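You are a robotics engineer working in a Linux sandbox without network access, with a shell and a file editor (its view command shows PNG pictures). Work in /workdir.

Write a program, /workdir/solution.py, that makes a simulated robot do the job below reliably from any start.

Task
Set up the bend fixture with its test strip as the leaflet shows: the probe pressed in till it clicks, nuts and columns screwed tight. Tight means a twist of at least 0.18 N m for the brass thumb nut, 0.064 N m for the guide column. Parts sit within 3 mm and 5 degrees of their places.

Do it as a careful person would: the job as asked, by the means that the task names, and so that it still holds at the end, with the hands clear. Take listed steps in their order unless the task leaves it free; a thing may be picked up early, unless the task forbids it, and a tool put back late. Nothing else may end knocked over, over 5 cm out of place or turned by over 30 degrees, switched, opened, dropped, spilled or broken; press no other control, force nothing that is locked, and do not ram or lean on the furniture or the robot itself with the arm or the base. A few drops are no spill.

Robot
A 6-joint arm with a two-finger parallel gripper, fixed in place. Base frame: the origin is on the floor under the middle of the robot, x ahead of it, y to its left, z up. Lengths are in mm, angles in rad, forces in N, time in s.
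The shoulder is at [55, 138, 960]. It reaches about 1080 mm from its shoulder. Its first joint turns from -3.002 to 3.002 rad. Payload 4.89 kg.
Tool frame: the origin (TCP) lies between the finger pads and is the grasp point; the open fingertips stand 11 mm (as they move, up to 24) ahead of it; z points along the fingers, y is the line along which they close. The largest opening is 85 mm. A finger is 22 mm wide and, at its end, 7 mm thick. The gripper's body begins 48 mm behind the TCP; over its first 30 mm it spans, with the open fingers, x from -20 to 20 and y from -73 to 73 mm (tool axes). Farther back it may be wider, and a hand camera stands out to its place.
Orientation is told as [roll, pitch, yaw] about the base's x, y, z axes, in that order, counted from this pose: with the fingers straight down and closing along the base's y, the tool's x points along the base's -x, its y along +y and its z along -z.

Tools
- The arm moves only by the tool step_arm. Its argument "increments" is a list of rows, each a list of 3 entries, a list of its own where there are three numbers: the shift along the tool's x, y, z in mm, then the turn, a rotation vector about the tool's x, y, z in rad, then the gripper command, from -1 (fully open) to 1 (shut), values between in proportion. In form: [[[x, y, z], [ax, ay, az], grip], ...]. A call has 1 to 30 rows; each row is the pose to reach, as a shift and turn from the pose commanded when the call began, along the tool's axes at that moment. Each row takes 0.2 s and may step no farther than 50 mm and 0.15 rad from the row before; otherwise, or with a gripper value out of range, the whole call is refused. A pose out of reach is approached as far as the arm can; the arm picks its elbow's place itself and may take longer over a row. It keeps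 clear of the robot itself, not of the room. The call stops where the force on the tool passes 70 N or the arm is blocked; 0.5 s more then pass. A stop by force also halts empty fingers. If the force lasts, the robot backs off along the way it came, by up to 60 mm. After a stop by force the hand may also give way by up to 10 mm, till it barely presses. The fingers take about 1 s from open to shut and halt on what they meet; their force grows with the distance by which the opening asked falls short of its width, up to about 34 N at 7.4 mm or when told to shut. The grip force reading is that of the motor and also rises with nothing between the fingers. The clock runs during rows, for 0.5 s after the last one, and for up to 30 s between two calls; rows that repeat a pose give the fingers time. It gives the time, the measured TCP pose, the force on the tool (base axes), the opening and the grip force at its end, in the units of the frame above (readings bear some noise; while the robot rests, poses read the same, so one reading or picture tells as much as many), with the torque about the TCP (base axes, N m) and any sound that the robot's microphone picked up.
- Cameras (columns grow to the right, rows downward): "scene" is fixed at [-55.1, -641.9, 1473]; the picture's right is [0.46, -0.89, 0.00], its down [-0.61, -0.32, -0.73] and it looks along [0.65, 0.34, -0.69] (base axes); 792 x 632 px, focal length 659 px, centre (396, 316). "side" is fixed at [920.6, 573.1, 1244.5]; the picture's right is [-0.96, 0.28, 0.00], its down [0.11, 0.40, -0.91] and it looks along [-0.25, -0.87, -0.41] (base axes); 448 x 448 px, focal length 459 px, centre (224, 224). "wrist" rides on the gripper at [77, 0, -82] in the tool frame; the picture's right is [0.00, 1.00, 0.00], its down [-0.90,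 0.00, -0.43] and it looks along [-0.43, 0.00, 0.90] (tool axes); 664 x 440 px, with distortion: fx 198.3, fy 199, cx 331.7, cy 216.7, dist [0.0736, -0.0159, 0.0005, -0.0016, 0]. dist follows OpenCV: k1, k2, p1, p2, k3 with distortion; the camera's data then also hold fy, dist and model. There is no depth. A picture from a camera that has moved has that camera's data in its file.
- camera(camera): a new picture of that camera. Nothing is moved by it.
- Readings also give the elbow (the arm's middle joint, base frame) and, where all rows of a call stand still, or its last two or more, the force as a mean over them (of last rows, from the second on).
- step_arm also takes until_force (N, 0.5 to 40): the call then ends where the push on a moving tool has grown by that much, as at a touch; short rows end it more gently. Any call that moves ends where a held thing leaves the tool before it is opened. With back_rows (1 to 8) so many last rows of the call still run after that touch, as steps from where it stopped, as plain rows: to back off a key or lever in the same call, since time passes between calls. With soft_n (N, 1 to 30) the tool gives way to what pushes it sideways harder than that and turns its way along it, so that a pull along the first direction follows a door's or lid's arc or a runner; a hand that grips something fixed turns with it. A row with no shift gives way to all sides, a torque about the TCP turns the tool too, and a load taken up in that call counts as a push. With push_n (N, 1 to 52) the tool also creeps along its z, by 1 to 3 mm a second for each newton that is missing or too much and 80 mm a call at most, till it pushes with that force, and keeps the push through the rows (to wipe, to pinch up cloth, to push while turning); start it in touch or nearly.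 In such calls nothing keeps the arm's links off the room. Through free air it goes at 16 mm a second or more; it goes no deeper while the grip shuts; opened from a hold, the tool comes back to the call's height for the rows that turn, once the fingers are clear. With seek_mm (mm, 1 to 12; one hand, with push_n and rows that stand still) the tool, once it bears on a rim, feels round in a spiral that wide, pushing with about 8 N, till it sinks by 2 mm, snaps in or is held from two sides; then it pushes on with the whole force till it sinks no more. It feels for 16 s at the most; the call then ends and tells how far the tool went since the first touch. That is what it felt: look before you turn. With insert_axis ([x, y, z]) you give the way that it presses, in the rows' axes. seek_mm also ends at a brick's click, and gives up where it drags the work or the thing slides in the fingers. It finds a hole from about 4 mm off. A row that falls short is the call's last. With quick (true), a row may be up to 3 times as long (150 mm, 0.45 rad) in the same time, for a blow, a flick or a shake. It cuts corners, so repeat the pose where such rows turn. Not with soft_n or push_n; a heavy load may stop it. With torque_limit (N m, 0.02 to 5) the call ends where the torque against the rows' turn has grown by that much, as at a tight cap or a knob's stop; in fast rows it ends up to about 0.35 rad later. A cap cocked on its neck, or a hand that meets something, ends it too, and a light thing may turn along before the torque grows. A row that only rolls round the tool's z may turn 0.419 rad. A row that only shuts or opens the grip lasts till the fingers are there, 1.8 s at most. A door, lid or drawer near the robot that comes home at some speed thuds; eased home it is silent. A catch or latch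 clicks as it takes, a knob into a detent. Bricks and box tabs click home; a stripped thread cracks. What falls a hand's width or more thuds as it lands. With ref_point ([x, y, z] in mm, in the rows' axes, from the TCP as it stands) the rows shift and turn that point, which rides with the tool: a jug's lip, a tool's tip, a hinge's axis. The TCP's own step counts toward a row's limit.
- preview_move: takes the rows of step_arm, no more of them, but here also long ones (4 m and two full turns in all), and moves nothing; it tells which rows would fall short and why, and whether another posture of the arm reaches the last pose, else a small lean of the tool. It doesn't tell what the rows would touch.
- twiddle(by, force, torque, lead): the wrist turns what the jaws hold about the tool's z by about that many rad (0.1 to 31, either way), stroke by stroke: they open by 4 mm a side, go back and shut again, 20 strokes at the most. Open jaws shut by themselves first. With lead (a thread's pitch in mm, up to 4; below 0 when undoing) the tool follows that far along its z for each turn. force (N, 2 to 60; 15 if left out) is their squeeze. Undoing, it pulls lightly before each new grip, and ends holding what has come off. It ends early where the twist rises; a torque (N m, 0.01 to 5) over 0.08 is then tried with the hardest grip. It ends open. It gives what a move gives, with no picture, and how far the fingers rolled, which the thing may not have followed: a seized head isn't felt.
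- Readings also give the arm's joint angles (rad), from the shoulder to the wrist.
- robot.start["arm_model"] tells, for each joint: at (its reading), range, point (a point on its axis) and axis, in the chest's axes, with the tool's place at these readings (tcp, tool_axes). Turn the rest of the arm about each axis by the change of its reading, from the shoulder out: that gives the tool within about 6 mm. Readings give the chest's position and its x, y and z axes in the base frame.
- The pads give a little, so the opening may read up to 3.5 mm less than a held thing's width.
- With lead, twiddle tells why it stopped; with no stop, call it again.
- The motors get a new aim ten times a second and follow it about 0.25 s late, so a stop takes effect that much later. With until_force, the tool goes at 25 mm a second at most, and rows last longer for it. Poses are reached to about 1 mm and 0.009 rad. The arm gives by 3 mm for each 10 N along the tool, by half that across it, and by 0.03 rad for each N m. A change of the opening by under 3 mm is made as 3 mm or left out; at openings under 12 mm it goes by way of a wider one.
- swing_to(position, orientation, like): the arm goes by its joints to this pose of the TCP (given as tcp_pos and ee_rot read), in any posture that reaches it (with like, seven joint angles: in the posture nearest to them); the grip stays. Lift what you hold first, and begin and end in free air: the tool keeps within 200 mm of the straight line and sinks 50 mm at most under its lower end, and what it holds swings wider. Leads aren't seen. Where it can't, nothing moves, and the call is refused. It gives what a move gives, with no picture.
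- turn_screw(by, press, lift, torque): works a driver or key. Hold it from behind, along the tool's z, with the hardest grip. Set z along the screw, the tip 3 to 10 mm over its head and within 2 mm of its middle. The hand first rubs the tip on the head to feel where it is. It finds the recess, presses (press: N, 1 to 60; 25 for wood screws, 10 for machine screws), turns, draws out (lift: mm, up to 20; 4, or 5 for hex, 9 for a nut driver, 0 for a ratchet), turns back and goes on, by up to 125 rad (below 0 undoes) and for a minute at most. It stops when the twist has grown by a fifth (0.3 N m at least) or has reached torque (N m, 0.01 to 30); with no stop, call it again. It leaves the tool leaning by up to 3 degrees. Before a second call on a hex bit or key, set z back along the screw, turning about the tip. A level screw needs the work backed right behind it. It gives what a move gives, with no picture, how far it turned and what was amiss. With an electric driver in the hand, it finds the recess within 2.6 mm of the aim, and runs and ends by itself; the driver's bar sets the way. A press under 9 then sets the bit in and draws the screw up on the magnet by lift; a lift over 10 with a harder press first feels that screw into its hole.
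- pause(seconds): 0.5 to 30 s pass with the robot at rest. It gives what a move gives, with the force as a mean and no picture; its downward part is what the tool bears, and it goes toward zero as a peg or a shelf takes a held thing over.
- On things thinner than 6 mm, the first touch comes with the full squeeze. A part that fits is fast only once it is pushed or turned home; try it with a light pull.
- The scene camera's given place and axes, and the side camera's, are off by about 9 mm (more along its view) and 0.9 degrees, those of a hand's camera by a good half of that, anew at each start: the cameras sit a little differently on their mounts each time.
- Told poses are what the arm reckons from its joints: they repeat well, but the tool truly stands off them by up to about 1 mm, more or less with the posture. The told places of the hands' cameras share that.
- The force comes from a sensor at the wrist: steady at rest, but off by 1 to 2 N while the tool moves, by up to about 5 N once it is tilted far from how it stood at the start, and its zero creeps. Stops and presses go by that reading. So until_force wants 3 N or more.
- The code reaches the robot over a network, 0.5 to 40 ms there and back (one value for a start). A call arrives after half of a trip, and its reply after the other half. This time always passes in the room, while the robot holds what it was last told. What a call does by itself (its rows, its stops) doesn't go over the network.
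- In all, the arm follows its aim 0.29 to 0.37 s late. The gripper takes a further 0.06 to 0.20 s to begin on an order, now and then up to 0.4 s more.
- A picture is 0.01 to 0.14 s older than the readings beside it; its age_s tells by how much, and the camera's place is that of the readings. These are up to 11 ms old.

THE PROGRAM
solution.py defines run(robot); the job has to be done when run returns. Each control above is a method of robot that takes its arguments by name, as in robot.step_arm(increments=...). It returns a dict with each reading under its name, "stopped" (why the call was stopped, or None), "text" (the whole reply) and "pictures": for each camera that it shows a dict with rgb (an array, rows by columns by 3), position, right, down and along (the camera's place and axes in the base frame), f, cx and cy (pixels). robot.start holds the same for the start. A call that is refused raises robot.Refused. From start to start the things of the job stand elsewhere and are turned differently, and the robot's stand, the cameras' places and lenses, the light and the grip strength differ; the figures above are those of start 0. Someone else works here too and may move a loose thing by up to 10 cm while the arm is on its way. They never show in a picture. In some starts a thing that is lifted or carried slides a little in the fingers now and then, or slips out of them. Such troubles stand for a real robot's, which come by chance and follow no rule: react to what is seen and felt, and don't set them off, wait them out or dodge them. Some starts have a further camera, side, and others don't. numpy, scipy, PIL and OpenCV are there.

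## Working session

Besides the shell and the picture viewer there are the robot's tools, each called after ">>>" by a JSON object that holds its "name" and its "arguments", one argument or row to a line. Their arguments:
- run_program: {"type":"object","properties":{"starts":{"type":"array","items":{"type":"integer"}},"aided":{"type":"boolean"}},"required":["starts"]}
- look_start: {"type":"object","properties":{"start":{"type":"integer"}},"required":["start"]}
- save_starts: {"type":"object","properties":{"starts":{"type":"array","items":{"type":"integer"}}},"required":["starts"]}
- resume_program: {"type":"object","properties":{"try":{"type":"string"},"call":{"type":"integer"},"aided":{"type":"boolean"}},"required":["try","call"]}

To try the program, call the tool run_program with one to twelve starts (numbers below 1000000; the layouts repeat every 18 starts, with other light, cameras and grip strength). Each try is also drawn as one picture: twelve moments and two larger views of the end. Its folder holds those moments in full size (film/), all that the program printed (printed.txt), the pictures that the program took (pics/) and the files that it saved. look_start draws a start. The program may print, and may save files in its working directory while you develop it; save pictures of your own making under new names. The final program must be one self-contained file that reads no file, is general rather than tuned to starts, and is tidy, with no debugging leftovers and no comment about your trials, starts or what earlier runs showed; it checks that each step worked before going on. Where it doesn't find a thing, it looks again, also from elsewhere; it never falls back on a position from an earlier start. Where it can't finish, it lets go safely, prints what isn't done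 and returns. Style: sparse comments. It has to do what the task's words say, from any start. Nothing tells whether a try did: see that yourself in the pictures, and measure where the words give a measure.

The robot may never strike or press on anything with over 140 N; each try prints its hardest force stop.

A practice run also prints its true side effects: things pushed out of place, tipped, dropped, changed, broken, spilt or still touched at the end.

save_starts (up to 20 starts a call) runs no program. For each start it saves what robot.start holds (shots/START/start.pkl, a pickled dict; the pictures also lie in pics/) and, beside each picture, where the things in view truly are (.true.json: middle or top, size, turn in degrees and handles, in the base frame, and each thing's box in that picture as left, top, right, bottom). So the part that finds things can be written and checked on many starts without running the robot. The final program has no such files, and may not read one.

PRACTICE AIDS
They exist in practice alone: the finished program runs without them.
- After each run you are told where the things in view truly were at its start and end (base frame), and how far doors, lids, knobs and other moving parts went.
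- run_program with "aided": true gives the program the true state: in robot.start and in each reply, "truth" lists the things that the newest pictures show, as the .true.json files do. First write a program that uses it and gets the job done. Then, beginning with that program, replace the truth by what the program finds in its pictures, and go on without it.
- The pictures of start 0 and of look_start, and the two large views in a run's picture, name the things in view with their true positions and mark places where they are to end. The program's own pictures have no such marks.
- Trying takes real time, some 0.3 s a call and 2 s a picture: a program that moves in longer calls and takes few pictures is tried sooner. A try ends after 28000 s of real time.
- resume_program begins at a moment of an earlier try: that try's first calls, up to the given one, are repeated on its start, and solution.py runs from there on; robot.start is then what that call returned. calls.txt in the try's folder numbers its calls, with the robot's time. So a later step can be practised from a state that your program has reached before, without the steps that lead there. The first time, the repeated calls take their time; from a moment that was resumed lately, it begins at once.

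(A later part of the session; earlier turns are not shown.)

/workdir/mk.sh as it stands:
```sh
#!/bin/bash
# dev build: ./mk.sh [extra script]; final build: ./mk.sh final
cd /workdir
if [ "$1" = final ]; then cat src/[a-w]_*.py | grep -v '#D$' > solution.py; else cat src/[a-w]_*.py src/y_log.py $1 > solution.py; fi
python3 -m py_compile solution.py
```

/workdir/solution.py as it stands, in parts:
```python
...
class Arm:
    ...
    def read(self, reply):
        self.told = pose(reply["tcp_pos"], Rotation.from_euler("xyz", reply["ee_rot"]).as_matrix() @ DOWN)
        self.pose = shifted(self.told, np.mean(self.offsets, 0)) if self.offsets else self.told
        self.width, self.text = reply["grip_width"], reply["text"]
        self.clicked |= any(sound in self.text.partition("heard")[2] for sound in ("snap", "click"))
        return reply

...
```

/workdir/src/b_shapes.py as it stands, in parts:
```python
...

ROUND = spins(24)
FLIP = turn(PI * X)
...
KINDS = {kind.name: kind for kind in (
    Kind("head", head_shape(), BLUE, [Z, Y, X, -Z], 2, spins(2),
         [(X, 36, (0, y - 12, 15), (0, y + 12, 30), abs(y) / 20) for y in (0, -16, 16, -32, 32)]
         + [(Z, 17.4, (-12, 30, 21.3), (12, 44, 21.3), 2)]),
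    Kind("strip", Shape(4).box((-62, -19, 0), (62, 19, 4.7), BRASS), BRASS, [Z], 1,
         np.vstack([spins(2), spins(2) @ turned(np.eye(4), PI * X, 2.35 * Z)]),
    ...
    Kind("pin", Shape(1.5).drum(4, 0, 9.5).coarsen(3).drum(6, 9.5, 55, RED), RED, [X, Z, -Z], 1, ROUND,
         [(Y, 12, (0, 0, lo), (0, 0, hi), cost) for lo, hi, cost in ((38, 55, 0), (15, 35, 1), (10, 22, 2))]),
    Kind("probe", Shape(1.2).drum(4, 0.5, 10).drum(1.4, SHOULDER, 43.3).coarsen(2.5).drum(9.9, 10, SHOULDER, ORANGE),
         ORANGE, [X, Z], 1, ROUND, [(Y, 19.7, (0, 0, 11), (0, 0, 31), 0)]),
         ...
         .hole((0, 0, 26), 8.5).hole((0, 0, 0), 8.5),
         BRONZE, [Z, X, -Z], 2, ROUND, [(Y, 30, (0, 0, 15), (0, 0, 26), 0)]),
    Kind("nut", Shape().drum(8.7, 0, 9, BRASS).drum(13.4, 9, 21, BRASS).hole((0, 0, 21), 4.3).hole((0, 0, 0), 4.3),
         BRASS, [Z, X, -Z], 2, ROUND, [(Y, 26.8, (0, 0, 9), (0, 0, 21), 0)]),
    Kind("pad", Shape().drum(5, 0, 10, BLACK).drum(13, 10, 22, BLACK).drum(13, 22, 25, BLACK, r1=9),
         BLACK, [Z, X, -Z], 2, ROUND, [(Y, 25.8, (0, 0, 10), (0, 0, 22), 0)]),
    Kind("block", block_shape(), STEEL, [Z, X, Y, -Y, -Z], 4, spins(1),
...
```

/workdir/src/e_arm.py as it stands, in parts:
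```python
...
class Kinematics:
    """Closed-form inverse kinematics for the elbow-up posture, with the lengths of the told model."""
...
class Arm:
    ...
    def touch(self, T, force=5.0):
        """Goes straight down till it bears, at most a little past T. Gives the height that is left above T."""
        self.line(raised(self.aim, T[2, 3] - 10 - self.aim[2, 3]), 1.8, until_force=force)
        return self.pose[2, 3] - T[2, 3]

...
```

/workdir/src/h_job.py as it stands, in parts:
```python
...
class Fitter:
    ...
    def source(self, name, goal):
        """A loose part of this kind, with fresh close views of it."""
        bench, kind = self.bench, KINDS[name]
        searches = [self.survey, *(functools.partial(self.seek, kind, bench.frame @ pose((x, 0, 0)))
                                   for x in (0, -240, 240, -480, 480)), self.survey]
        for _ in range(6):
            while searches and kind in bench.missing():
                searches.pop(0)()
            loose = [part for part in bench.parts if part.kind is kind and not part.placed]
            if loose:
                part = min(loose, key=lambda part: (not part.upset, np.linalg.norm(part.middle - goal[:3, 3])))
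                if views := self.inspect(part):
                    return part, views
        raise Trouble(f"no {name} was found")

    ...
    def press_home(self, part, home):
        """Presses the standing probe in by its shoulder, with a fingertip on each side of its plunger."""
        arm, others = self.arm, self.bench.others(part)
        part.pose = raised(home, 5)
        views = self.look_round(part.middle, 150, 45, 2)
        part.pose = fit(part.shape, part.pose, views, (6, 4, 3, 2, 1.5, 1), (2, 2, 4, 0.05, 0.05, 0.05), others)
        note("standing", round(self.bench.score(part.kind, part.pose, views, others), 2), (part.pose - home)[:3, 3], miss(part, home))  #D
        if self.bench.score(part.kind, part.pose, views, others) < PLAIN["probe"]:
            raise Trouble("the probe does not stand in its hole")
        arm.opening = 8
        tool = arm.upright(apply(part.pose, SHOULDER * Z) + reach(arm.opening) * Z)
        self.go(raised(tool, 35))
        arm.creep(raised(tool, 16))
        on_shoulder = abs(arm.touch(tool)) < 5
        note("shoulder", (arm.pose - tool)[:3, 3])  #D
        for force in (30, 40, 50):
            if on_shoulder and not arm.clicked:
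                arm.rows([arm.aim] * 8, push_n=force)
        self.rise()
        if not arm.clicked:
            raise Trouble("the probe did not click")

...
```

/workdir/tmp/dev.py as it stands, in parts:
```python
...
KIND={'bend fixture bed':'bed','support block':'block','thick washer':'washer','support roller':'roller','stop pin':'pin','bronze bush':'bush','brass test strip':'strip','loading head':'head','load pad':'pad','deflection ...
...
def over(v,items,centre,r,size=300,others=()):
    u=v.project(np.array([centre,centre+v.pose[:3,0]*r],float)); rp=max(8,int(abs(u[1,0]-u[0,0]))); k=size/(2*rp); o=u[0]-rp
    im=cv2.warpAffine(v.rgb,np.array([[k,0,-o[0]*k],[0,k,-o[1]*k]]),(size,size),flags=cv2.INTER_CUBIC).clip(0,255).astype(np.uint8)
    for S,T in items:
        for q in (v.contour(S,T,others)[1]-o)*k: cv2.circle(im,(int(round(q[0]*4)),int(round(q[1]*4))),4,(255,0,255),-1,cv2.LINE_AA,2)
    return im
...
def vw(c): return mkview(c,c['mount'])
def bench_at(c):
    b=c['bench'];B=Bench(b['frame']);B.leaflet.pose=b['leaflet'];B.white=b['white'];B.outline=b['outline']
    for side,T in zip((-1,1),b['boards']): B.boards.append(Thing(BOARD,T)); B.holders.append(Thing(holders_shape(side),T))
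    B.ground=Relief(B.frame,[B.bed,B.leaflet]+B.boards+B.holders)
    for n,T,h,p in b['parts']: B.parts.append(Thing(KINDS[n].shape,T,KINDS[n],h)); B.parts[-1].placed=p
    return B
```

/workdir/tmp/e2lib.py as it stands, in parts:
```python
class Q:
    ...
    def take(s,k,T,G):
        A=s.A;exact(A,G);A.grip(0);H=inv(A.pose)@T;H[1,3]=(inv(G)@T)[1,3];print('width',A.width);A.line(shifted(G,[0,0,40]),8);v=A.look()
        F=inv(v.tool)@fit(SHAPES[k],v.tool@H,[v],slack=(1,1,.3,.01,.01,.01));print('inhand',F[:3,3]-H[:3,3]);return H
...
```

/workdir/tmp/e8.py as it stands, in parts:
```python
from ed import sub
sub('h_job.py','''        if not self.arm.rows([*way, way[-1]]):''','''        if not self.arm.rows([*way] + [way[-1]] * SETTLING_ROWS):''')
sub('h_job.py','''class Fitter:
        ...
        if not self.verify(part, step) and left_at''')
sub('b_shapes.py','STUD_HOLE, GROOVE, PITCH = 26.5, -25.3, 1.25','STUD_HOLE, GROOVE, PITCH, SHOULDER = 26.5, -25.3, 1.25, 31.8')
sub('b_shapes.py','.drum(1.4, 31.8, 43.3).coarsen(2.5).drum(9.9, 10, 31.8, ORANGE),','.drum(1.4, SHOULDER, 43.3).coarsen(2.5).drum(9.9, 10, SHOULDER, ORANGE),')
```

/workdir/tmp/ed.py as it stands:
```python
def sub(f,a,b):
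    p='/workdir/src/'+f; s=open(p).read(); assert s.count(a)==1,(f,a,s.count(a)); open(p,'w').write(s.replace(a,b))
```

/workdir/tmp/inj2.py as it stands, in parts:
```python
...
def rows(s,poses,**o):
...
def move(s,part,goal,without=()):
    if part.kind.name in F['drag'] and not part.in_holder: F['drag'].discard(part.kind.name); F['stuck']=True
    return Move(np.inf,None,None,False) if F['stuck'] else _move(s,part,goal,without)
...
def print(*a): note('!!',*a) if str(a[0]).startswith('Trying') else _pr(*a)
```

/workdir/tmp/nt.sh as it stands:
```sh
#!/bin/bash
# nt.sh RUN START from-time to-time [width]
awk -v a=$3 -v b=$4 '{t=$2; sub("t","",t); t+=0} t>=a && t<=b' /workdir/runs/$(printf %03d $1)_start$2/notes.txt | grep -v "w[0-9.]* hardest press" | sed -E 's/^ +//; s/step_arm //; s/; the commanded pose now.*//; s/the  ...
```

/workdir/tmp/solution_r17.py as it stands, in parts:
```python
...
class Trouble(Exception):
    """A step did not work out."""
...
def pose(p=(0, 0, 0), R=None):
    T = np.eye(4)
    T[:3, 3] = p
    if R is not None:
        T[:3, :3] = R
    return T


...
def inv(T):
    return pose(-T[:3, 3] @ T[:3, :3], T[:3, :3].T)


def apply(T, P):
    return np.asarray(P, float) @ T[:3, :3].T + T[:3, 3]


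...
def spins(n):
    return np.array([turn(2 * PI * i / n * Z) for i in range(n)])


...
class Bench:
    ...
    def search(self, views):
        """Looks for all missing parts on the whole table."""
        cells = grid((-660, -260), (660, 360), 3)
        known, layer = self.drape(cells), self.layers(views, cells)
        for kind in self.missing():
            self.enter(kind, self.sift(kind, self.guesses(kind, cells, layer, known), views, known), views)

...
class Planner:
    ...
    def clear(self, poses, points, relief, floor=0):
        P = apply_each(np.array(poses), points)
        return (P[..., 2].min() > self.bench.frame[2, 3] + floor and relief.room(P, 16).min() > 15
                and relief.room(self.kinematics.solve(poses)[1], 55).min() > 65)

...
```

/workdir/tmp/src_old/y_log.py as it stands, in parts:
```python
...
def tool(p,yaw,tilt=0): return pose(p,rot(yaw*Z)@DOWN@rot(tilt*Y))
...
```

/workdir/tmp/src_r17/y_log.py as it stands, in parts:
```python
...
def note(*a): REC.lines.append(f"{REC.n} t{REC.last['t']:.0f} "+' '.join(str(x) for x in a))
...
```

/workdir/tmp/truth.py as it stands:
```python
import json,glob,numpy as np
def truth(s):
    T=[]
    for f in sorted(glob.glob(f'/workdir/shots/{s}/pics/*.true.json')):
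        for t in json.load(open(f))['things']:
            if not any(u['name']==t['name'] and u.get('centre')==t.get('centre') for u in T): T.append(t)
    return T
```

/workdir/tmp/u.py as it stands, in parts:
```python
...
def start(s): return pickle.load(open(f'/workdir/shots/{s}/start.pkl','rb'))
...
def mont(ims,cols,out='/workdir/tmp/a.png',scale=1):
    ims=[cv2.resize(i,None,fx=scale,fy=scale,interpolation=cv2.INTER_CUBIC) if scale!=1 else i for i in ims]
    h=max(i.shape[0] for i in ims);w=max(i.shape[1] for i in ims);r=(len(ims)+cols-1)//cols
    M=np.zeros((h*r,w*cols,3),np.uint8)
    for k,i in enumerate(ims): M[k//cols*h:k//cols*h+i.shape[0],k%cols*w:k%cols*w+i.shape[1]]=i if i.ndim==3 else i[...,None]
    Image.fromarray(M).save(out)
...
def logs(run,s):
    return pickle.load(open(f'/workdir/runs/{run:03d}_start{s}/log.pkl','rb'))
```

>>> {"name": "run_program", "arguments": {
  "starts": [76,77,80,83,85,87,81,95],
  "aided": true
}}

```text
start 76: the program ran to its end; ended at 2363 s after 1157 calls; force stops 0; side effects: none; picture: runs/019_start76/film.png
truly, at the start (base frame, mm): bend fixture bed middle [767.0, -279.0, 763.0], turned -135.0 degrees; support block middle [948.0, -216.0, 755.0], turned 126.0 degrees; thick washer middle [896.0, -41.0, 755.0], turned -137.0 degrees; support roller middle [873.0, -131.0, 749.0], turned -174.0 degrees; stop pin middle [937.0, -86.0, 778.0], turned -137.0 degrees; bronze bush middle [980.0, -46.0, 760.0], turned -137.0 degrees; support block middle [707.0, -163.0, 755.0], turned 23.0 degrees; thick washer middle [545.0, -394.0, 755.0], turned -135.0 degrees; support roller middle [624.0, -213.0, 749.0], turned 171.0 degrees; stop pin middle [587.0, -437.0, 778.0], turned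 -135.0 degrees; bronze bush middle [546.0, -478.0, 760.0], turned -135.0 degrees; brass test strip middle [1054.0, -93.0, 756.0], turned -137.0 degrees; loading head middle [428.0, -598.0, 755.0], turned -92.0 degrees; load pad middle [608.0, -386.0, 752.0], turned -101.0 degrees; deflection probe middle [735.0, -79.0, 750.0], turned -129.0 degrees; brass thumb nut middle [938.0, -3.0, 756.0], turned -137.0 degrees
truly, at the end (base frame, mm): bend fixture bed middle [767.0, -279.0, 763.0], turned -135.0 degrees; support block middle [817.0, -229.0, 775.0], turned 45.0 degrees; support roller middle [798.0, -247.0, 789.0], turned -135.0 degrees; stop pin middle [816.0, -229.0, 788.0], turned -151.0 degrees; bronze bush middle [733.0, -245.0, 829.0], turned -175.0 degrees; support block middle [718.0, -329.0, 775.0], turned -135.0 degrees; thick washer middle [699.0, -348.0, 771.0], turned 179.0 degrees; support roller middle [736.0, -310.0, 789.0], turned -135.0 degrees; stop pin middle [718.0, -329.0, 788.0], turned 176.0 degrees; bronze bush middle [802.0, -314.0, 829.0], turned 10.0 degrees; brass test strip middle [768.0, -279.0, 797.0], turned -135.0 degrees; loading head middle [768.0, -280.0, 815.0], turned -135.0 degrees; load pad middle [768.0, -280.0, 832.0], turned -85.0 degrees; deflection probe middle [767.0, -279.0, 772.0], turned -101.0 degrees; brass thumb nut middle [836.0, -210.0, 783.0], turned -172.0 degrees; guide column middle [802.0, -314.0, 802.0], turned -165.0 degrees
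t2363 The bend fixture is set up.

start 77: the program ran to its end; ended at 1914 s after 872 calls; force stops 0; side effects: none; picture: runs/019_start77/film.png
truly, at the start (base frame, mm): bend fixture bed middle [732.0, -314.0, 763.0], turned -135.0 degrees; support block middle [1003.0, 80.0, 755.0], turned -62.0 degrees; thick washer middle [847.0, -92.0, 755.0], turned -135.0 degrees; support roller middle [771.0, -57.0, 752.0], turned 92.0 degrees; stop pin middle [890.0, -134.0, 778.0], turned -135.0 degrees; bronze bush middle [931.0, -93.0, 760.0], turned -135.0 degrees; support block middle [631.0, -201.0, 755.0], turned -83.0 degrees; thick washer middle [509.0, -430.0, 755.0], turned -135.0 degrees; support roller middle [622.0, -672.0, 752.0], turned -139.0 degrees; stop pin middle [552.0, -472.0, 778.0], turned -135.0 degrees; bronze bush middle [511.0, -513.0, 760.0], turned -135.0 degrees; brass test strip middle [1006.0, -136.0, 756.0], turned -135.0 degrees; loading head middle [389.0, -496.0, 761.0], turned 52.0 degrees; load pad middle [618.0, -478.0, 752.0], turned 108.0 degrees; deflection probe middle [789.0, -89.0, 753.0], turned -156.0 degrees; brass thumb nut middle [887.0, -52.0, 756.0], turned -135.0 degrees
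truly, at the end (base frame, mm): bend fixture bed middle [732.0, -314.0, 763.0], turned -135.0 degrees; support block middle [781.0, -265.0, 775.0], turned 45.0 degrees; thick washer middle [801.0, -246.0, 771.0], turned -139.0 degrees; support roller middle [699.0, -346.0, 789.0], turned -134.0 degrees; stop pin middle [781.0, -266.0, 788.0], turned -151.0 degrees; bronze bush middle [766.0, -349.0, 829.0], turned -151.0 degrees; support block middle [682.0, -364.0, 775.0], turned -134.0 degrees; support roller middle [763.0, -283.0, 789.0], turned 45.0 degrees; stop pin middle [682.0, -364.0, 788.0], turned -123.0 degrees; bronze bush middle [697.0, -279.0, 829.0], turned -105.0 degrees; brass test strip middle [733.0, -314.0, 797.0], turned -135.0 degrees; loading head middle [732.0, -314.0, 815.0], turned 45.0 degrees; load pad middle [732.0, -313.0, 832.0], turned 136.0 degrees; deflection probe middle [732.0, -314.0, 772.0], turned -14.0 degrees; brass thumb nut middle [801.0, -246.0, 783.0], turned -138.0 degrees; guide column middle [767.0, -349.0, 802.0], turned -147.0 degrees
t1914 The bend fixture is set up.

start 80: the program ran to its end; ended at 2194 s after 1069 calls; force stops 1, the hardest at 70 N; side effects: none; picture: runs/019_start80/film.png
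truly, at the start (base frame, mm): bend fixture bed middle [661.0, -314.0, 763.0], turned -135.0 degrees; support block middle [962.0, 18.0, 758.0], turned 0.0 degrees; thick washer middle [768.0, -67.0, 755.0], turned -138.0 degrees; support roller middle [992.0, -187.0, 752.0], turned 164.0 degrees; stop pin middle [808.0, -112.0, 778.0], turned -138.0 degrees; bronze bush middle [851.0, -73.0, 760.0], turned -138.0 degrees; support block middle [327.0, -598.0, 758.0], turned 91.0 degrees; thick washer middle [439.0, -430.0, 755.0], turned -135.0 degrees; support roller middle [429.0, -327.0, 749.0], turned -166.0 degrees; stop pin middle [481.0, -472.0, 778.0], turned -135.0 degrees; bronze bush middle [440.0, -513.0, 760.0], turned -135.0 degrees; brass test strip middle [924.0, -121.0, 756.0], turned -138.0 degrees; loading head middle [571.0, -473.0, 755.0], turned 48.0 degrees; load pad middle [403.0, -684.0, 752.0], turned 134.0 degrees; deflection probe middle [702.0, -142.0, 750.0], turned 73.0 degrees; brass thumb nut middle [810.0, -30.0, 756.0], turned -138.0 degrees
truly, at the end (base frame, mm): bend fixture bed middle [661.0, -314.0, 763.0], turned -135.0 degrees; support block middle [712.0, -264.0, 775.0], turned 45.0 degrees; thick washer middle [730.0, -245.0, 771.0], turned -147.0 degrees; support roller middle [694.0, -283.0, 789.0], turned -135.0 degrees; stop pin middle [711.0, -265.0, 788.0], turned -136.0 degrees; bronze bush middle [627.0, -280.0, 829.0], turned -165.0 degrees; support block middle [611.0, -364.0, 775.0], turned -134.0 degrees; thick washer middle [593.0, -383.0, 771.0], turned -86.0 degrees; support roller middle [630.0, -346.0, 789.0], turned -135.0 degrees; stop pin middle [612.0, -364.0, 788.0], turned -131.0 degrees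; bronze bush middle [696.0, -349.0, 829.0], turned -121.0 degrees; brass test strip middle [662.0, -313.0, 797.0], turned -136.0 degrees; loading head middle [661.0, -314.0, 815.0], turned 45.0 degrees; load pad middle [661.0, -314.0, 832.0], turned 161.0 degrees; deflection probe middle [661.0, -314.0, 773.0], turned 136.0 degrees; brass thumb nut middle [730.0, -246.0, 783.0], turned -165.0 degrees
t2194 The bend fixture is set up.

start 83: the program ran to its end; ended at 1931 s after 924 calls; force stops 0; side effects: none; picture: runs/019_start83/film.png
truly, at the start (base frame, mm): bend fixture bed middle [697.0, -279.0, 763.0], turned -135.0 degrees; support block middle [867.0, 128.0, 760.0], turned -144.0 degrees; thick washer middle [805.0, -41.0, 755.0], turned -133.0 degrees; support roller middle [663.0, -96.0, 749.0], turned 168.0 degrees; stop pin middle [849.0, -82.0, 778.0], turned -133.0 degrees; bronze bush middle [889.0, -40.0, 760.0], turned -133.0 degrees; support block middle [518.0, -251.0, 755.0], turned -26.0 degrees; thick washer middle [474.0, -394.0, 755.0], turned -135.0 degrees; support roller middle [439.0, -315.0, 752.0], turned -37.0 degrees; stop pin middle [516.0, -437.0, 778.0], turned -135.0 degrees; bronze bush middle [475.0, -478.0, 760.0], turned -135.0 degrees; brass test strip middle [966.0, -80.0, 756.0], turned -133.0 degrees; loading head middle [524.0, -676.0, 758.0], turned -52.0 degrees; load pad middle [426.0, -640.0, 752.0], turned 35.0 degrees; deflection probe middle [935.0, 71.0, 753.0], turned 47.0 degrees; brass thumb nut middle [844.0, 0.0, 756.0], turned -133.0 degrees
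truly, at the end (base frame, mm): bend fixture bed middle [697.0, -279.0, 763.0], turned -135.0 degrees; support block middle [747.0, -229.0, 775.0], turned 45.0 degrees; thick washer middle [765.0, -211.0, 771.0], turned -148.0 degrees; support roller middle [664.0, -311.0, 789.0], turned -135.0 degrees; stop pin middle [747.0, -229.0, 788.0], turned -150.0 degrees; bronze bush middle [662.0, -244.0, 829.0], turned -164.0 degrees; support block middle [646.0, -329.0, 775.0], turned -135.0 degrees; thick washer middle [628.0, -348.0, 771.0], turned 175.0 degrees; support roller middle [729.0, -247.0, 789.0], turned 45.0 degrees; stop pin middle [646.0, -329.0, 788.0], turned 158.0 degrees; bronze bush middle [731.0, -314.0, 829.0], turned -106.0 degrees; brass test strip middle [697.0, -278.0, 797.0], turned -134.0 degrees; loading head middle [696.0, -279.0, 815.0], turned 44.0 degrees; load pad middle [696.0, -279.0, 832.0], turned 45.0 degrees; deflection probe middle [697.0, -279.0, 772.0], turned 172.0 degrees; brass thumb nut middle [765.0, -210.0, 783.0], turned 104.0 degrees
t1931 The bend fixture is set up.

start 85: the program ran to its end; ended at 2070 s after 971 calls; force stops 0; side effects: none; picture: runs/019_start85/film.png
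truly, at the start (base frame, mm): bend fixture bed middle [767.0, -279.0, 763.0], turned -135.0 degrees; support block middle [945.0, -197.0, 759.0], turned -97.0 degrees; thick washer middle [869.0, -37.0, 755.0], turned -137.0 degrees; support roller middle [1114.0, -104.0, 755.0], turned -80.0 degrees; stop pin middle [909.0, -81.0, 778.0], turned -137.0 degrees; bronze bush middle [952.0, -42.0, 760.0], turned -137.0 degrees; support block middle [489.0, -619.0, 758.0], turned -173.0 degrees; thick washer middle [545.0, -394.0, 755.0], turned -135.0 degrees; support roller middle [395.0, -595.0, 749.0], turned 53.0 degrees; stop pin middle [587.0, -437.0, 778.0], turned -135.0 degrees; bronze bush middle [546.0, -478.0, 760.0], turned -135.0 degrees; brass test strip middle [1026.0, -88.0, 756.0], turned -137.0 degrees; loading head middle [658.0, -498.0, 761.0], turned -62.0 degrees; load pad middle [686.0, -636.0, 752.0], turned -140.0 degrees; deflection probe middle [1076.0, 59.0, 750.0], turned 22.0 degrees; brass thumb nut middle [910.0, 1.0, 756.0], turned -137.0 degrees
truly, at the end (base frame, mm): bend fixture bed middle [767.0, -279.0, 763.0], turned -135.0 degrees; support block middle [717.0, -329.0, 775.0], turned -134.0 degrees; thick washer middle [835.0, -210.0, 771.0], turned -147.0 degrees; support roller middle [735.0, -311.0, 789.0], turned -135.0 degrees; stop pin middle [817.0, -230.0, 788.0], turned -149.0 degrees; bronze bush middle [733.0, -245.0, 829.0], turned -150.0 degrees; support block middle [818.0, -229.0, 775.0], turned 45.0 degrees; thick washer middle [699.0, -348.0, 771.0], turned 170.0 degrees; support roller middle [800.0, -247.0, 789.0], turned -135.0 degrees; stop pin middle [717.0, -329.0, 788.0], turned -133.0 degrees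; bronze bush middle [802.0, -314.0, 829.0], turned -104.0 degrees; brass test strip middle [768.0, -279.0, 797.0], turned -135.0 degrees; loading head middle [768.0, -279.0, 815.0], turned -135.0 degrees; load pad middle [768.0, -279.0, 832.0], turned -109.0 degrees; deflection probe middle [767.0, -279.0, 772.0], turned 133.0 degrees; brass thumb nut middle [836.0, -210.0, 783.0], turned -164.0 degrees
t2070 The bend fixture is set up.

start 87: the program ran to its end; ended at 2409 s after 1157 calls; force stops 0; side effects: none; picture: runs/019_start87/film.png
truly, at the start (base frame, mm): bend fixture bed middle [661.0, -315.0, 763.0], turned -135.0 degrees; support block middle [666.0, -105.0, 755.0], turned 105.0 degrees; thick washer middle [795.0, -83.0, 755.0], turned -135.0 degrees; support roller middle [867.0, -284.0, 749.0], turned 107.0 degrees; stop pin middle [837.0, -125.0, 778.0], turned -135.0 degrees; bronze bush middle [878.0, -84.0, 760.0], turned -135.0 degrees; support block middle [258.0, -450.0, 759.0], turned -137.0 degrees; thick washer middle [438.0, -430.0, 755.0], turned -135.0 degrees; support roller middle [479.0, -361.0, 749.0], turned 21.0 degrees; stop pin middle [481.0, -472.0, 778.0], turned -135.0 degrees; bronze bush middle [440.0, -513.0, 760.0], turned -135.0 degrees; brass test strip middle [954.0, -127.0, 756.0], turned -135.0 degrees; loading head middle [558.0, -520.0, 761.0], turned -21.0 degrees; load pad middle [305.0, -590.0, 752.0], turned -135.0 degrees; deflection probe middle [755.0, -13.0, 756.0], turned -26.0 degrees; brass thumb nut middle [835.0, -43.0, 756.0], turned -135.0 degrees
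truly, at the end (base frame, mm): bend fixture bed middle [661.0, -315.0, 763.0], turned -135.0 degrees; support block middle [611.0, -365.0, 775.0], turned -135.0 degrees; thick washer middle [730.0, -246.0, 771.0], turned -72.0 degrees; support roller middle [693.0, -283.0, 789.0], turned -135.0 degrees; stop pin middle [837.0, -125.0, 778.0], turned -135.0 degrees; bronze bush middle [878.0, -84.0, 760.0], turned -135.0 degrees; support block middle [712.0, -265.0, 775.0], turned 45.0 degrees; thick washer middle [593.0, -383.0, 771.0], turned -122.0 degrees; support roller middle [629.0, -346.0, 789.0], turned 45.0 degrees; stop pin middle [650.0, -330.0, 766.0], turned -145.0 degrees; bronze bush middle [440.0, -513.0, 760.0], turned -135.0 degrees; brass test strip middle [954.0, -127.0, 756.0], turned -135.0 degrees; loading head middle [558.0, -520.0, 761.0], turned -21.0 degrees; load pad middle [305.0, -590.0, 752.0], turned -135.0 degrees; deflection probe middle [661.0, -315.0, 772.0], turned 18.0 degrees; brass thumb nut middle [730.0, -246.0, 783.0], turned -149.0 degrees
t2396 Stopped: no pin was found. Not fitted: pin, pin, strip, column, column, head, bush, bush, pad.

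start 81: the program ran to its end; ended at 2043 s after 1058 calls; force stops 0; side effects: none; picture: runs/019_start81/film.png
truly, at the start (base frame, mm): bend fixture bed middle [626.0, -208.0, 763.0], turned -135.0 degrees; support block middle [715.0, -57.0, 755.0], turned -54.0 degrees; thick washer middle [741.0, 23.0, 755.0], turned -134.0 degrees; support roller middle [586.0, 14.0, 749.0], turned -179.0 degrees; stop pin middle [784.0, -19.0, 778.0], turned -134.0 degrees; bronze bush middle [824.0, 22.0, 760.0], turned -134.0 degrees; support block middle [269.0, -363.0, 761.0], turned -88.0 degrees; thick washer middle [400.0, -324.0, 755.0], turned -135.0 degrees; support roller middle [441.0, -290.0, 752.0], turned -74.0 degrees; stop pin middle [443.0, -367.0, 778.0], turned -135.0 degrees; bronze bush middle [402.0, -408.0, 760.0], turned -135.0 degrees; brass test strip middle [900.0, -20.0, 756.0], turned -134.0 degrees; loading head middle [455.0, -597.0, 758.0], turned -54.0 degrees; load pad middle [292.0, -496.0, 752.0], turned -117.0 degrees; deflection probe middle [836.0, -79.0, 756.0], turned 76.0 degrees; brass thumb nut middle [780.0, 63.0, 756.0], turned -134.0 degrees
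truly, at the end (base frame, mm): bend fixture bed middle [625.0, -208.0, 763.0], turned -135.0 degrees; support block middle [575.0, -258.0, 775.0], turned -135.0 degrees; support roller middle [657.0, -178.0, 789.0], turned -135.0 degrees; stop pin middle [674.0, -159.0, 788.0], turned -151.0 degrees; bronze bush middle [590.0, -173.0, 829.0], turned -153.0 degrees; support block middle [674.0, -159.0, 775.0], turned 45.0 degrees; thick washer middle [557.0, -276.0, 771.0], turned 10.0 degrees; support roller middle [593.0, -241.0, 789.0], turned 45.0 degrees; stop pin middle [575.0, -258.0, 788.0], turned -120.0 degrees; bronze bush middle [660.0, -242.0, 829.0], turned -105.0 degrees; brass test strip middle [626.0, -209.0, 797.0], turned -135.0 degrees; loading head middle [625.0, -208.0, 815.0], turned 45.0 degrees; load pad middle [625.0, -208.0, 832.0], turned -68.0 degrees; deflection probe middle [625.0, -208.0, 772.0], turned 133.0 degrees; brass thumb nut middle [694.0, -139.0, 783.0], turned -127.0 degrees; guide column middle [591.0, -173.0, 802.0], turned 116.0 degrees
t2043 The bend fixture is set up.

start 95: the program ran to its end; ended at 1917 s after 960 calls; force stops 1, the hardest at 70 N; side effects: none; picture: runs/019_start95/film.png
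truly, at the start (base frame, mm): bend fixture bed middle [732.0, -314.0, 763.0], turned -135.0 degrees; support block middle [1003.0, 80.0, 755.0], turned -62.0 degrees; thick washer middle [847.0, -92.0, 755.0], turned -135.0 degrees; support roller middle [771.0, -57.0, 752.0], turned 92.0 degrees; stop pin middle [890.0, -134.0, 778.0], turned -135.0 degrees; bronze bush middle [931.0, -93.0, 760.0], turned -135.0 degrees; support block middle [631.0, -201.0, 755.0], turned -83.0 degrees; thick washer middle [509.0, -430.0, 755.0], turned -135.0 degrees; support roller middle [622.0, -672.0, 752.0], turned -139.0 degrees; stop pin middle [552.0, -472.0, 778.0], turned -135.0 degrees; bronze bush middle [511.0, -513.0, 760.0], turned -135.0 degrees; brass test strip middle [1006.0, -136.0, 756.0], turned -135.0 degrees; loading head middle [389.0, -496.0, 761.0], turned 52.0 degrees; load pad middle [618.0, -478.0, 752.0], turned 108.0 degrees; deflection probe middle [789.0, -89.0, 753.0], turned -156.0 degrees; brass thumb nut middle [887.0, -52.0, 756.0], turned -135.0 degrees
truly, at the end (base frame, mm): bend fixture bed middle [732.0, -314.0, 763.0], turned -135.0 degrees; support block middle [782.0, -264.0, 775.0], turned 45.0 degrees; thick washer middle [801.0, -245.0, 771.0], turned 6.0 degrees; support roller middle [700.0, -346.0, 789.0], turned -134.0 degrees; stop pin middle [682.0, -364.0, 788.0], turned -153.0 degrees; bronze bush middle [767.0, -349.0, 829.0], turned -150.0 degrees; support block middle [682.0, -364.0, 775.0], turned -135.0 degrees; thick washer middle [663.0, -383.0, 771.0], turned -119.0 degrees; support roller middle [764.0, -283.0, 789.0], turned -135.0 degrees; stop pin middle [782.0, -265.0, 788.0], turned -106.0 degrees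; bronze bush middle [697.0, -280.0, 829.0], turned -107.0 degrees; brass test strip middle [732.0, -313.0, 797.0], turned -135.0 degrees; loading head middle [732.0, -314.0, 815.0], turned 45.0 degrees; load pad middle [732.0, -314.0, 832.0], turned 130.0 degrees; deflection probe middle [732.0, -314.0, 772.0], turned 154.0 degrees; brass thumb nut middle [801.0, -246.0, 783.0], turned -160.0 degrees
t1917 The bend fixture is set up.
```

```bash
cd /workdir; python3 - <<'E'
import glob,re
for f in sorted(glob.glob('runs/019_start*/notes.txt')):
    o=[f.split('start')[1][:2]+':']; taps=[]
    for l in open(f):
        m=re.match(r'\d+ t(\d+) (\S+) (.*)',l)
        if m and m[2]=='tap': taps.append(m[3].split()[-1]); continue
        if m and taps: o.append(f'taps{len(taps)}={taps[-1]}'); taps=[]
        if 'passed its limit' in l: o.append('STOP '+re.search(r'\{.*?\}',l)[0])
        if 'heard: snap' in l: o.append('snap'+re.search(r'\{.*?(\d+)',l)[1])
        if not m: continue
        if m[2]=='OFFSET': o.append('off-'+m[3].split()[0])
        if m[2]=='standing': o.append('stand '+re.sub(' +',' ',m[3]))
        if m[2]=='drag': o.append('drag-'+m[3].split()[0])
        if m[2]=='!!' and 'set up' not in l: o.append(f't{m[1]} '+m[3].replace('Trying again: ','').replace('the ','')[:32])
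    print('|'.join(o))
E
cd tmp; python3 - <<'E'
from dev import *
l=logs(19,87); P=np.array([649,-330,766.]); t=[c for c in l if c['tag']=='seek pin'][:8]; ims=[]
for c in t[:7]:
    c['rgb']=cv2.imdecode(c['png'],1); v=vw(c); im=over(v,[],P,55,220); cv2.putText(im,str(c['n']),(3,12),0,.4,(255,255,0)); ims.append(im)
mont(ims,7)
E
```

```text
76:|stand 0.66 [-0.24 0.19 4.61] 4.8mm 2.8deg|snap30|off-block|taps8=0.1|off-block|taps16=0.8|off-washer|t399 drop washer.|drag-nut|t1068 drop pin.|off-pin|taps4=-0.7|off-column|t1276 drop column.|drag-column|off-column|taps3=0.2|drag-head|t1886 drop head.|off-bush|t2014 drop bush.|t2168 drop bush.|off-pad|taps3=0.0
77:|drag-probe|stand 0.65 [0.81 0.07 4.06] 4.4mm 2.7deg|snap30|off-block|taps11=24.2|t366 a part slipped from fingers.|off-block|taps1=-0.3|t486 drop washer.|drag-nut|off-nut|taps5=2.2|off-pin|t1187 drop pin.|off-column|taps1=-0.2|off-column|taps3=0.1|off-bush|taps1=0.0|t1803 drop pad.
80:|stand 0.69 [1.1 0.05 2.9 ] 3.7mm 3.2deg|STOP {'push_n': 30}|snap30|drag-block|t275 fingers met something by block.|t355 fingers met something by block.|off-block|taps19=25.2|taps19=23.8|off-washer|taps1=-0.8|drag-roller|off-pin|t1363 drop pin.|off-column|off-column|t1747 drop column.|t2163 drop pad.
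81:|stand 0.68 [-0.65 0.05 2.75] 3.0mm 2.5deg|snap30|off-washer|t325 drop washer.|off-washer|taps1=-1.1|drag-nut|off-nut|taps10=-0.9|t991 drop roller.|off-pin|taps19=0.1|off-pin|taps1=-0.2|off-column|t1236 drop column.|off-column|t1537 drop column.|drag-head|off-bush|taps19=37.5
83:|drag-probe|stand 0.56 [-0.16 0.04 3.6 ] 3.8mm 2.9deg|snap30|t260 drop block.|off-block|taps15=1.3|t572 drop nut.|t784 drop nut.|t1062 drop roller.|t1139 drop pin.|off-column|taps1=-0.7|off-column|taps5=0.4|drag-head|t1742 head is not in its place.|t1861 drop bush.
85:|t236 probe did not go in.|stand 0.48 [-0.31 -1.77 3.55] 4.1mm 1.4deg|snap40|t433 drop block.|off-washer|taps3=-0.5|drag-nut|off-nut|taps10=0.6|t1022 there is no way to grasp roller.|t1156 drop roller.|off-column|taps1=0.4|off-column|t1540 drop column.|drag-head|off-head|off-bush|taps4=-0.9
87:|snap13|drag-block|off-washer|t310 drop washer.|t533 nut is no longer where it was.|off-nut|taps8=0.8|off-nut|t820 drop nut.|t1114 drop roller.|off-pin|t1222 drop pin.|t1286 a part slipped from fingers.|drag-pin|t1399 there is no way to grasp pin.|t1413 there is no way to grasp pin.|drag-pin|t1714 no pin was found.|t1958 no pin was found.|t2167 fingers did not close on pin as |t2396 Stopped: no pin was found. Not f
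95:|stand 0.7 [ 0.73 -0.26 4.85] 5.3mm 4.1deg|t170 probe did not click.|stand 0.71 [0.33 0.01 5.16] 5.2mm 1.5deg|STOP {'push_n': 30}|snap30|off-block|taps8=-0.3|t326 drop block.|off-washer|taps5=-3.4|off-nut|taps12=1.8|t1081 drop roller.|off-column|off-column|taps2=-0.4|drag-head|off-bush|taps19=37.5|drag-pad
```

View /workdir/tmp/a.png

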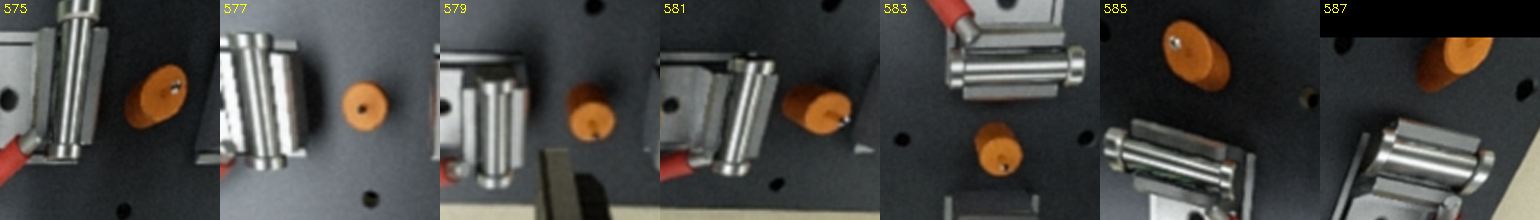

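```bash
cd /workdir; tmp/nt.sh 19 95 135 171 110 | tail -7; tmp/nt.sh 19 83 1725 1790 100 | grep -v "^#\|drift" | head -8; tmp/nt.sh 19 87 1286 1480 110 | grep -v "STEP"; cd tmp; python3 - <<'E'
from dev import *
l=logs(19,87); P=np.array([649,-330,766.]); t=[c for c in l if c['tag']=='inspect pin' and 1300<c['read']['t']<1480]; ims=[]
for c in t[::2][:7]:
    c['rgb']=cv2.imdecode(c['png'],1); v=vw(c); im=over(v,[(KINDS['pin'].shape,p[1]) for p in c['bench']['parts'] if p[0]=='pin'],P,55,220); cv2.putText(im,str(c['n']),(3,12),0,.4,(255,255,0)); ims.append(im)
mont(ims,7)
E
```

```text
#76 t161.7 {until_force: 5.0} p[734.7,-316.2,812.1] F[0.9,-0.1,0.8] w7.6 row 12: force
76 t162 shoulder [ 0.32 -0.31 0.53]
#77 t163.9 {push_n: 30} p[736.6,-316.2,810.3] F[-0.32,3.35,23.65] w8.1 
#78 t166.1 {push_n: 40} p[736.6,-316.3,810.1] F[-2.27,5.3,38.59] w8.4 
#79 t168.4 {push_n: 50} p[736.6,-316.3,810.0] F[-4.56,6.75,48.81] w8.4 
80 t170 !! Trying again: the probe did not click.
80 t170 == STEP probe 0
787 t1725 touch 43.2
788 t1734 seek -1.3
794 t1742 verify head 0.67 [-0.13 -3.02 -0.03] 0.3
794 t1742 !! Trying again: the head is not in its place.
794 t1742 == STEP head 0
799 t1748 inspect head 0.64 0.64 1.2mm 0.6deg
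799 t1748 move 0.8 True 1 0 50
801 t1751 hover 0.61 0.64 0.2mm 0.3deg
#606 t1286.5 {} p[657.3,-286.1,845.9] F[0.4,0.7,-0.3] w3.9 heard: thud | row 8: the held thing left the tool
606 t1286 !! Trying again: a part slipped from the fingers.
611 t1292 inspect pin 0.02 0.05 0.9mm 178.5deg
629 t1330 inspect pin 0.43 0.04 10.0mm 5.7deg
635 t1336 inspect more pin 0.41 0.01 9.7mm 5.5deg
635 t1336 drag pin 29 [ 12.73 -12.73 0. ]
#639 t1348.4 {until_force: 5.0} p[666.9,-344.6,794.4] F[0.9,0.4,1.6] w0.0 row 14: force
#640 t1350.9 {push_n: 6} p[678.3,-356.9,793.7] F[-0.2,0.9,9.7] w0.0 
645 t1357 inspect pin 0.17 0.03 18.6mm 162.4deg
663 t1392 inspect pin 0.36 0.09 0.5mm 1.0deg
669 t1399 inspect more pin 0.35 0.08 0.5mm 0.5deg
669 t1399 !! Trying again: there is no way to grasp the pin.
674 t1407 inspect pin 0.29 0.03 2.2mm 5.4deg
680 t1413 inspect more pin 0.28 0.02 1.8mm 4.2deg
680 t1413 !! Trying again: there is no way to grasp the pin.
685 t1421 inspect pin 0.32 0.12 9.7mm 178.0deg
691 t1427 inspect more pin 0.28 0.08 9.6mm 178.1deg
691 t1427 drag pin 0 [ 12.73 -12.73 0. ]
#695 t1439.1 {until_force: 5.0} p[661.5,-339.3,795.1] F[0.4,1.3,0.3] w0.0 row 14: force
#696 t1441.6 {push_n: 6} p[674.2,-352.7,794.7] F[0.9,0.6,4.6] w0.0 
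701 t1448 inspect pin 0.23 0.08 15.9mm 161.1deg
```

View /workdir/tmp/a.png

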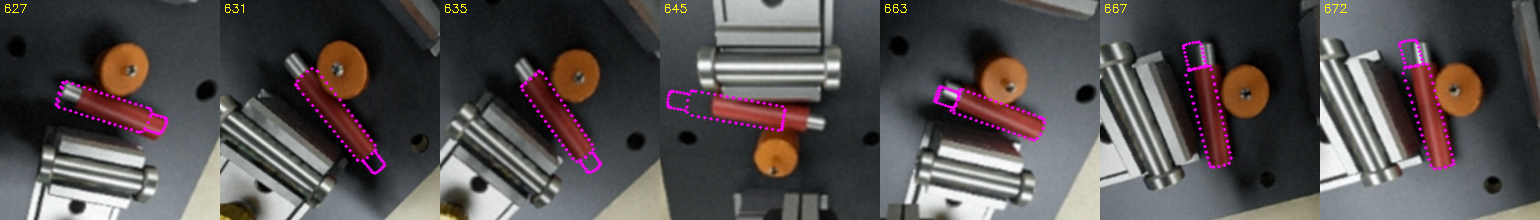

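```bash
cd /workdir/tmp; cat > n7.py <<'E'
from dev import *
import re
for s in (76,77,80,81,83,85,87,95):
    l=logs(19,s); o=[]
    for line in open(f'../runs/019_start{s}/notes.txt'):
        m=re.match(r'(\d+) t\d+ drag (\w+) (\d+)',line)
        if m:
            n=int(m[1]); i=max(j for j,c in enumerate(l) if c['n']<=n)
            def pos(cs): return [np.array(t.get('middle') or t.get('centre')) for c in cs for t in c['truth'] or [] if KIND.get(t['name'])==m[2]]
            a,b=pos(l[i-1:i+1]),pos(l[i+1:i+3])
            p=l[i].get('position'); f=lambda A:min(A,key=lambda q:np.linalg.norm(q[:2]-p[:2]))
            o.append(f"{m[2]}/{m[3]}:{np.linalg.norm(f(a)-f(b)):.0f}" if a and b else m[2]+'?')
    print(s,o)
E
python3 n7.py 2>&1 | tail -9
```

```text
76 ['nut/0:0', 'column?', 'head/0:17']
77 ['probe/0:32', 'nut/0:0']
80 ['block/0:1', 'roller/0:12']
81 ['nut/0:0', 'head/0:16']
83 ['probe/0:16', 'head/0:2']
85 ['nut/0:0', 'head/0:17']
87 ['block/0:10', 'pin/29:1', 'pin/0:2']
95 ['head/0:8', 'pad/0:18']
```

```bash
cd /workdir/tmp; cat > e9.py <<'E'
from ed import sub
sub('b_shapes.py','''((38, 55, 0), (15, 35, 1), (10, 22, 2))]),''','''((38, 55, 0), (15, 35, 1), (10, 22, 2))]
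         + [endways(55)]),''')
sub('b_shapes.py','(0, 0, 26), 0)]),','(0, 0, 26), 0), endways(26)]),')
sub('b_shapes.py','(0, 0, 21), 0)]),','(0, 0, 21), 0), endways(21)]),')
sub('b_shapes.py','(0, 0, 22), 0)]),','(0, 0, 22), 0), endways(25)]),')
sub('b_shapes.py','''ROUND = spins(24)''','''def endways(length):
    """The grip of last resort for a round part that lies in a tight place: by its two ends."""
    return Z, length, (-3, -3, length / 2), (3, 3, length / 2), 6


ROUND = spins(24)''')
sub('h_job.py','''        raise Trouble(f"no {name} was found")''','''        bench.letdowns.clear()
        raise Trouble(f"no {name} was found")''')
sub('h_job.py','''        on_shoulder = abs(arm.touch(tool)) < 5
        note("shoulder", (arm.pose - tool)[:3, 3])  #D
        for force in (30, 40, 50):
            if on_shoulder and not arm.clicked:
                arm.rows([arm.aim] * 8, push_n=force)
''','''        on_shoulder = abs(arm.touch(tool)) < 5
        note("shoulder", (arm.pose - tool)[:3, 3])  #D
        for force in range(10, 51, 8):
            if on_shoulder and not arm.clicked:
                arm.rows([arm.aim] * 8, push_n=force)
''')
E
python3 e9.py; cat > n8.py <<'E'
from dev import *
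import pickle
l=logs(19,87); st=pickle.load(open(sorted(glob.glob('../shots/*/start.pkl'))[0],'rb')); K=KINDS['pin']
for n in (635,669,680,691):
    i=max(j for j,c in enumerate(l) if c['n']<=n); c=l[i-3 if n in(635,691) else i+1]; B=bench_at(c)
    p=min([p for p in B.parts if p.kind is K],key=lambda p:np.linalg.norm(p.middle-B.frame[:3,3])); t=time.time()
    m=Planner(Kinematics(st),B).move(p,B.frame@pose((71,0,20.5)))
    print(n,apply(inv(B.frame),p.middle),round(m.cost,1),m.final,m.take and (m.take.width,m.take.opening,m.take.tool[2,2].round(2)),round(time.time()-t,1))
E
python3 n8.py
```

```text
635 [17.76  3.81 26.06] 12.7 False (np.int64(55), 69, np.float64(-0.99)) 2.3
669 [19.24  2.8  26.02] 12.9 False (np.int64(55), 69, np.float64(-1.0)) 1.5
680 [17.4   2.9  26.02] 12.9 False (np.int64(55), 69, np.float64(-1.0)) 1.6
691 [17.4   2.9  26.02] 12.9 False (np.int64(55), 69, np.float64(-1.0)) 1.7
```

```bash
cd /workdir; ./mk.sh final; rm -rf tmp/src_r20; cp -r src tmp/src_r20; cat > tmp/lint.py <<'E'
import ast,re
src=open('/workdir/solution.py').read(); t=ast.parse(src)
for f in ast.walk(t):
    if isinstance(f,ast.FunctionDef):
        st={n.id for n in ast.walk(f) if isinstance(n,ast.Name) and isinstance(n.ctx,ast.Store)}|{a.arg for a in f.args.args}
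        ld={n.id for n in ast.walk(f) if isinstance(n,ast.Name) and isinstance(n.ctx,ast.Load)}
        if st-ld-{'_','self'}: print('unused',f.name,st-ld-{'_','self'})
names=[n.name for n in ast.walk(t) if isinstance(n,(ast.FunctionDef,ast.ClassDef))]+[n.id for s in t.body if isinstance(s,ast.Assign) for n in ast.walk(s.targets[0]) if isinstance(n,ast.Name)]
print('once',[n for n in names if len(re.findall(r'\b'+n+r'\b',src))<2])
print('long',[i+1 for i,l in enumerate(src.split('\n')) if len(l)>122], 'debug',re.findall(r'\b(?:note|tag|REC|truth|open)\(',src), len(src.split('\n')))
E
python3 tmp/lint.py
```

```text
once ['run']
long [1075, 1092, 1268, 1310, 1365] debug [] 1854
```

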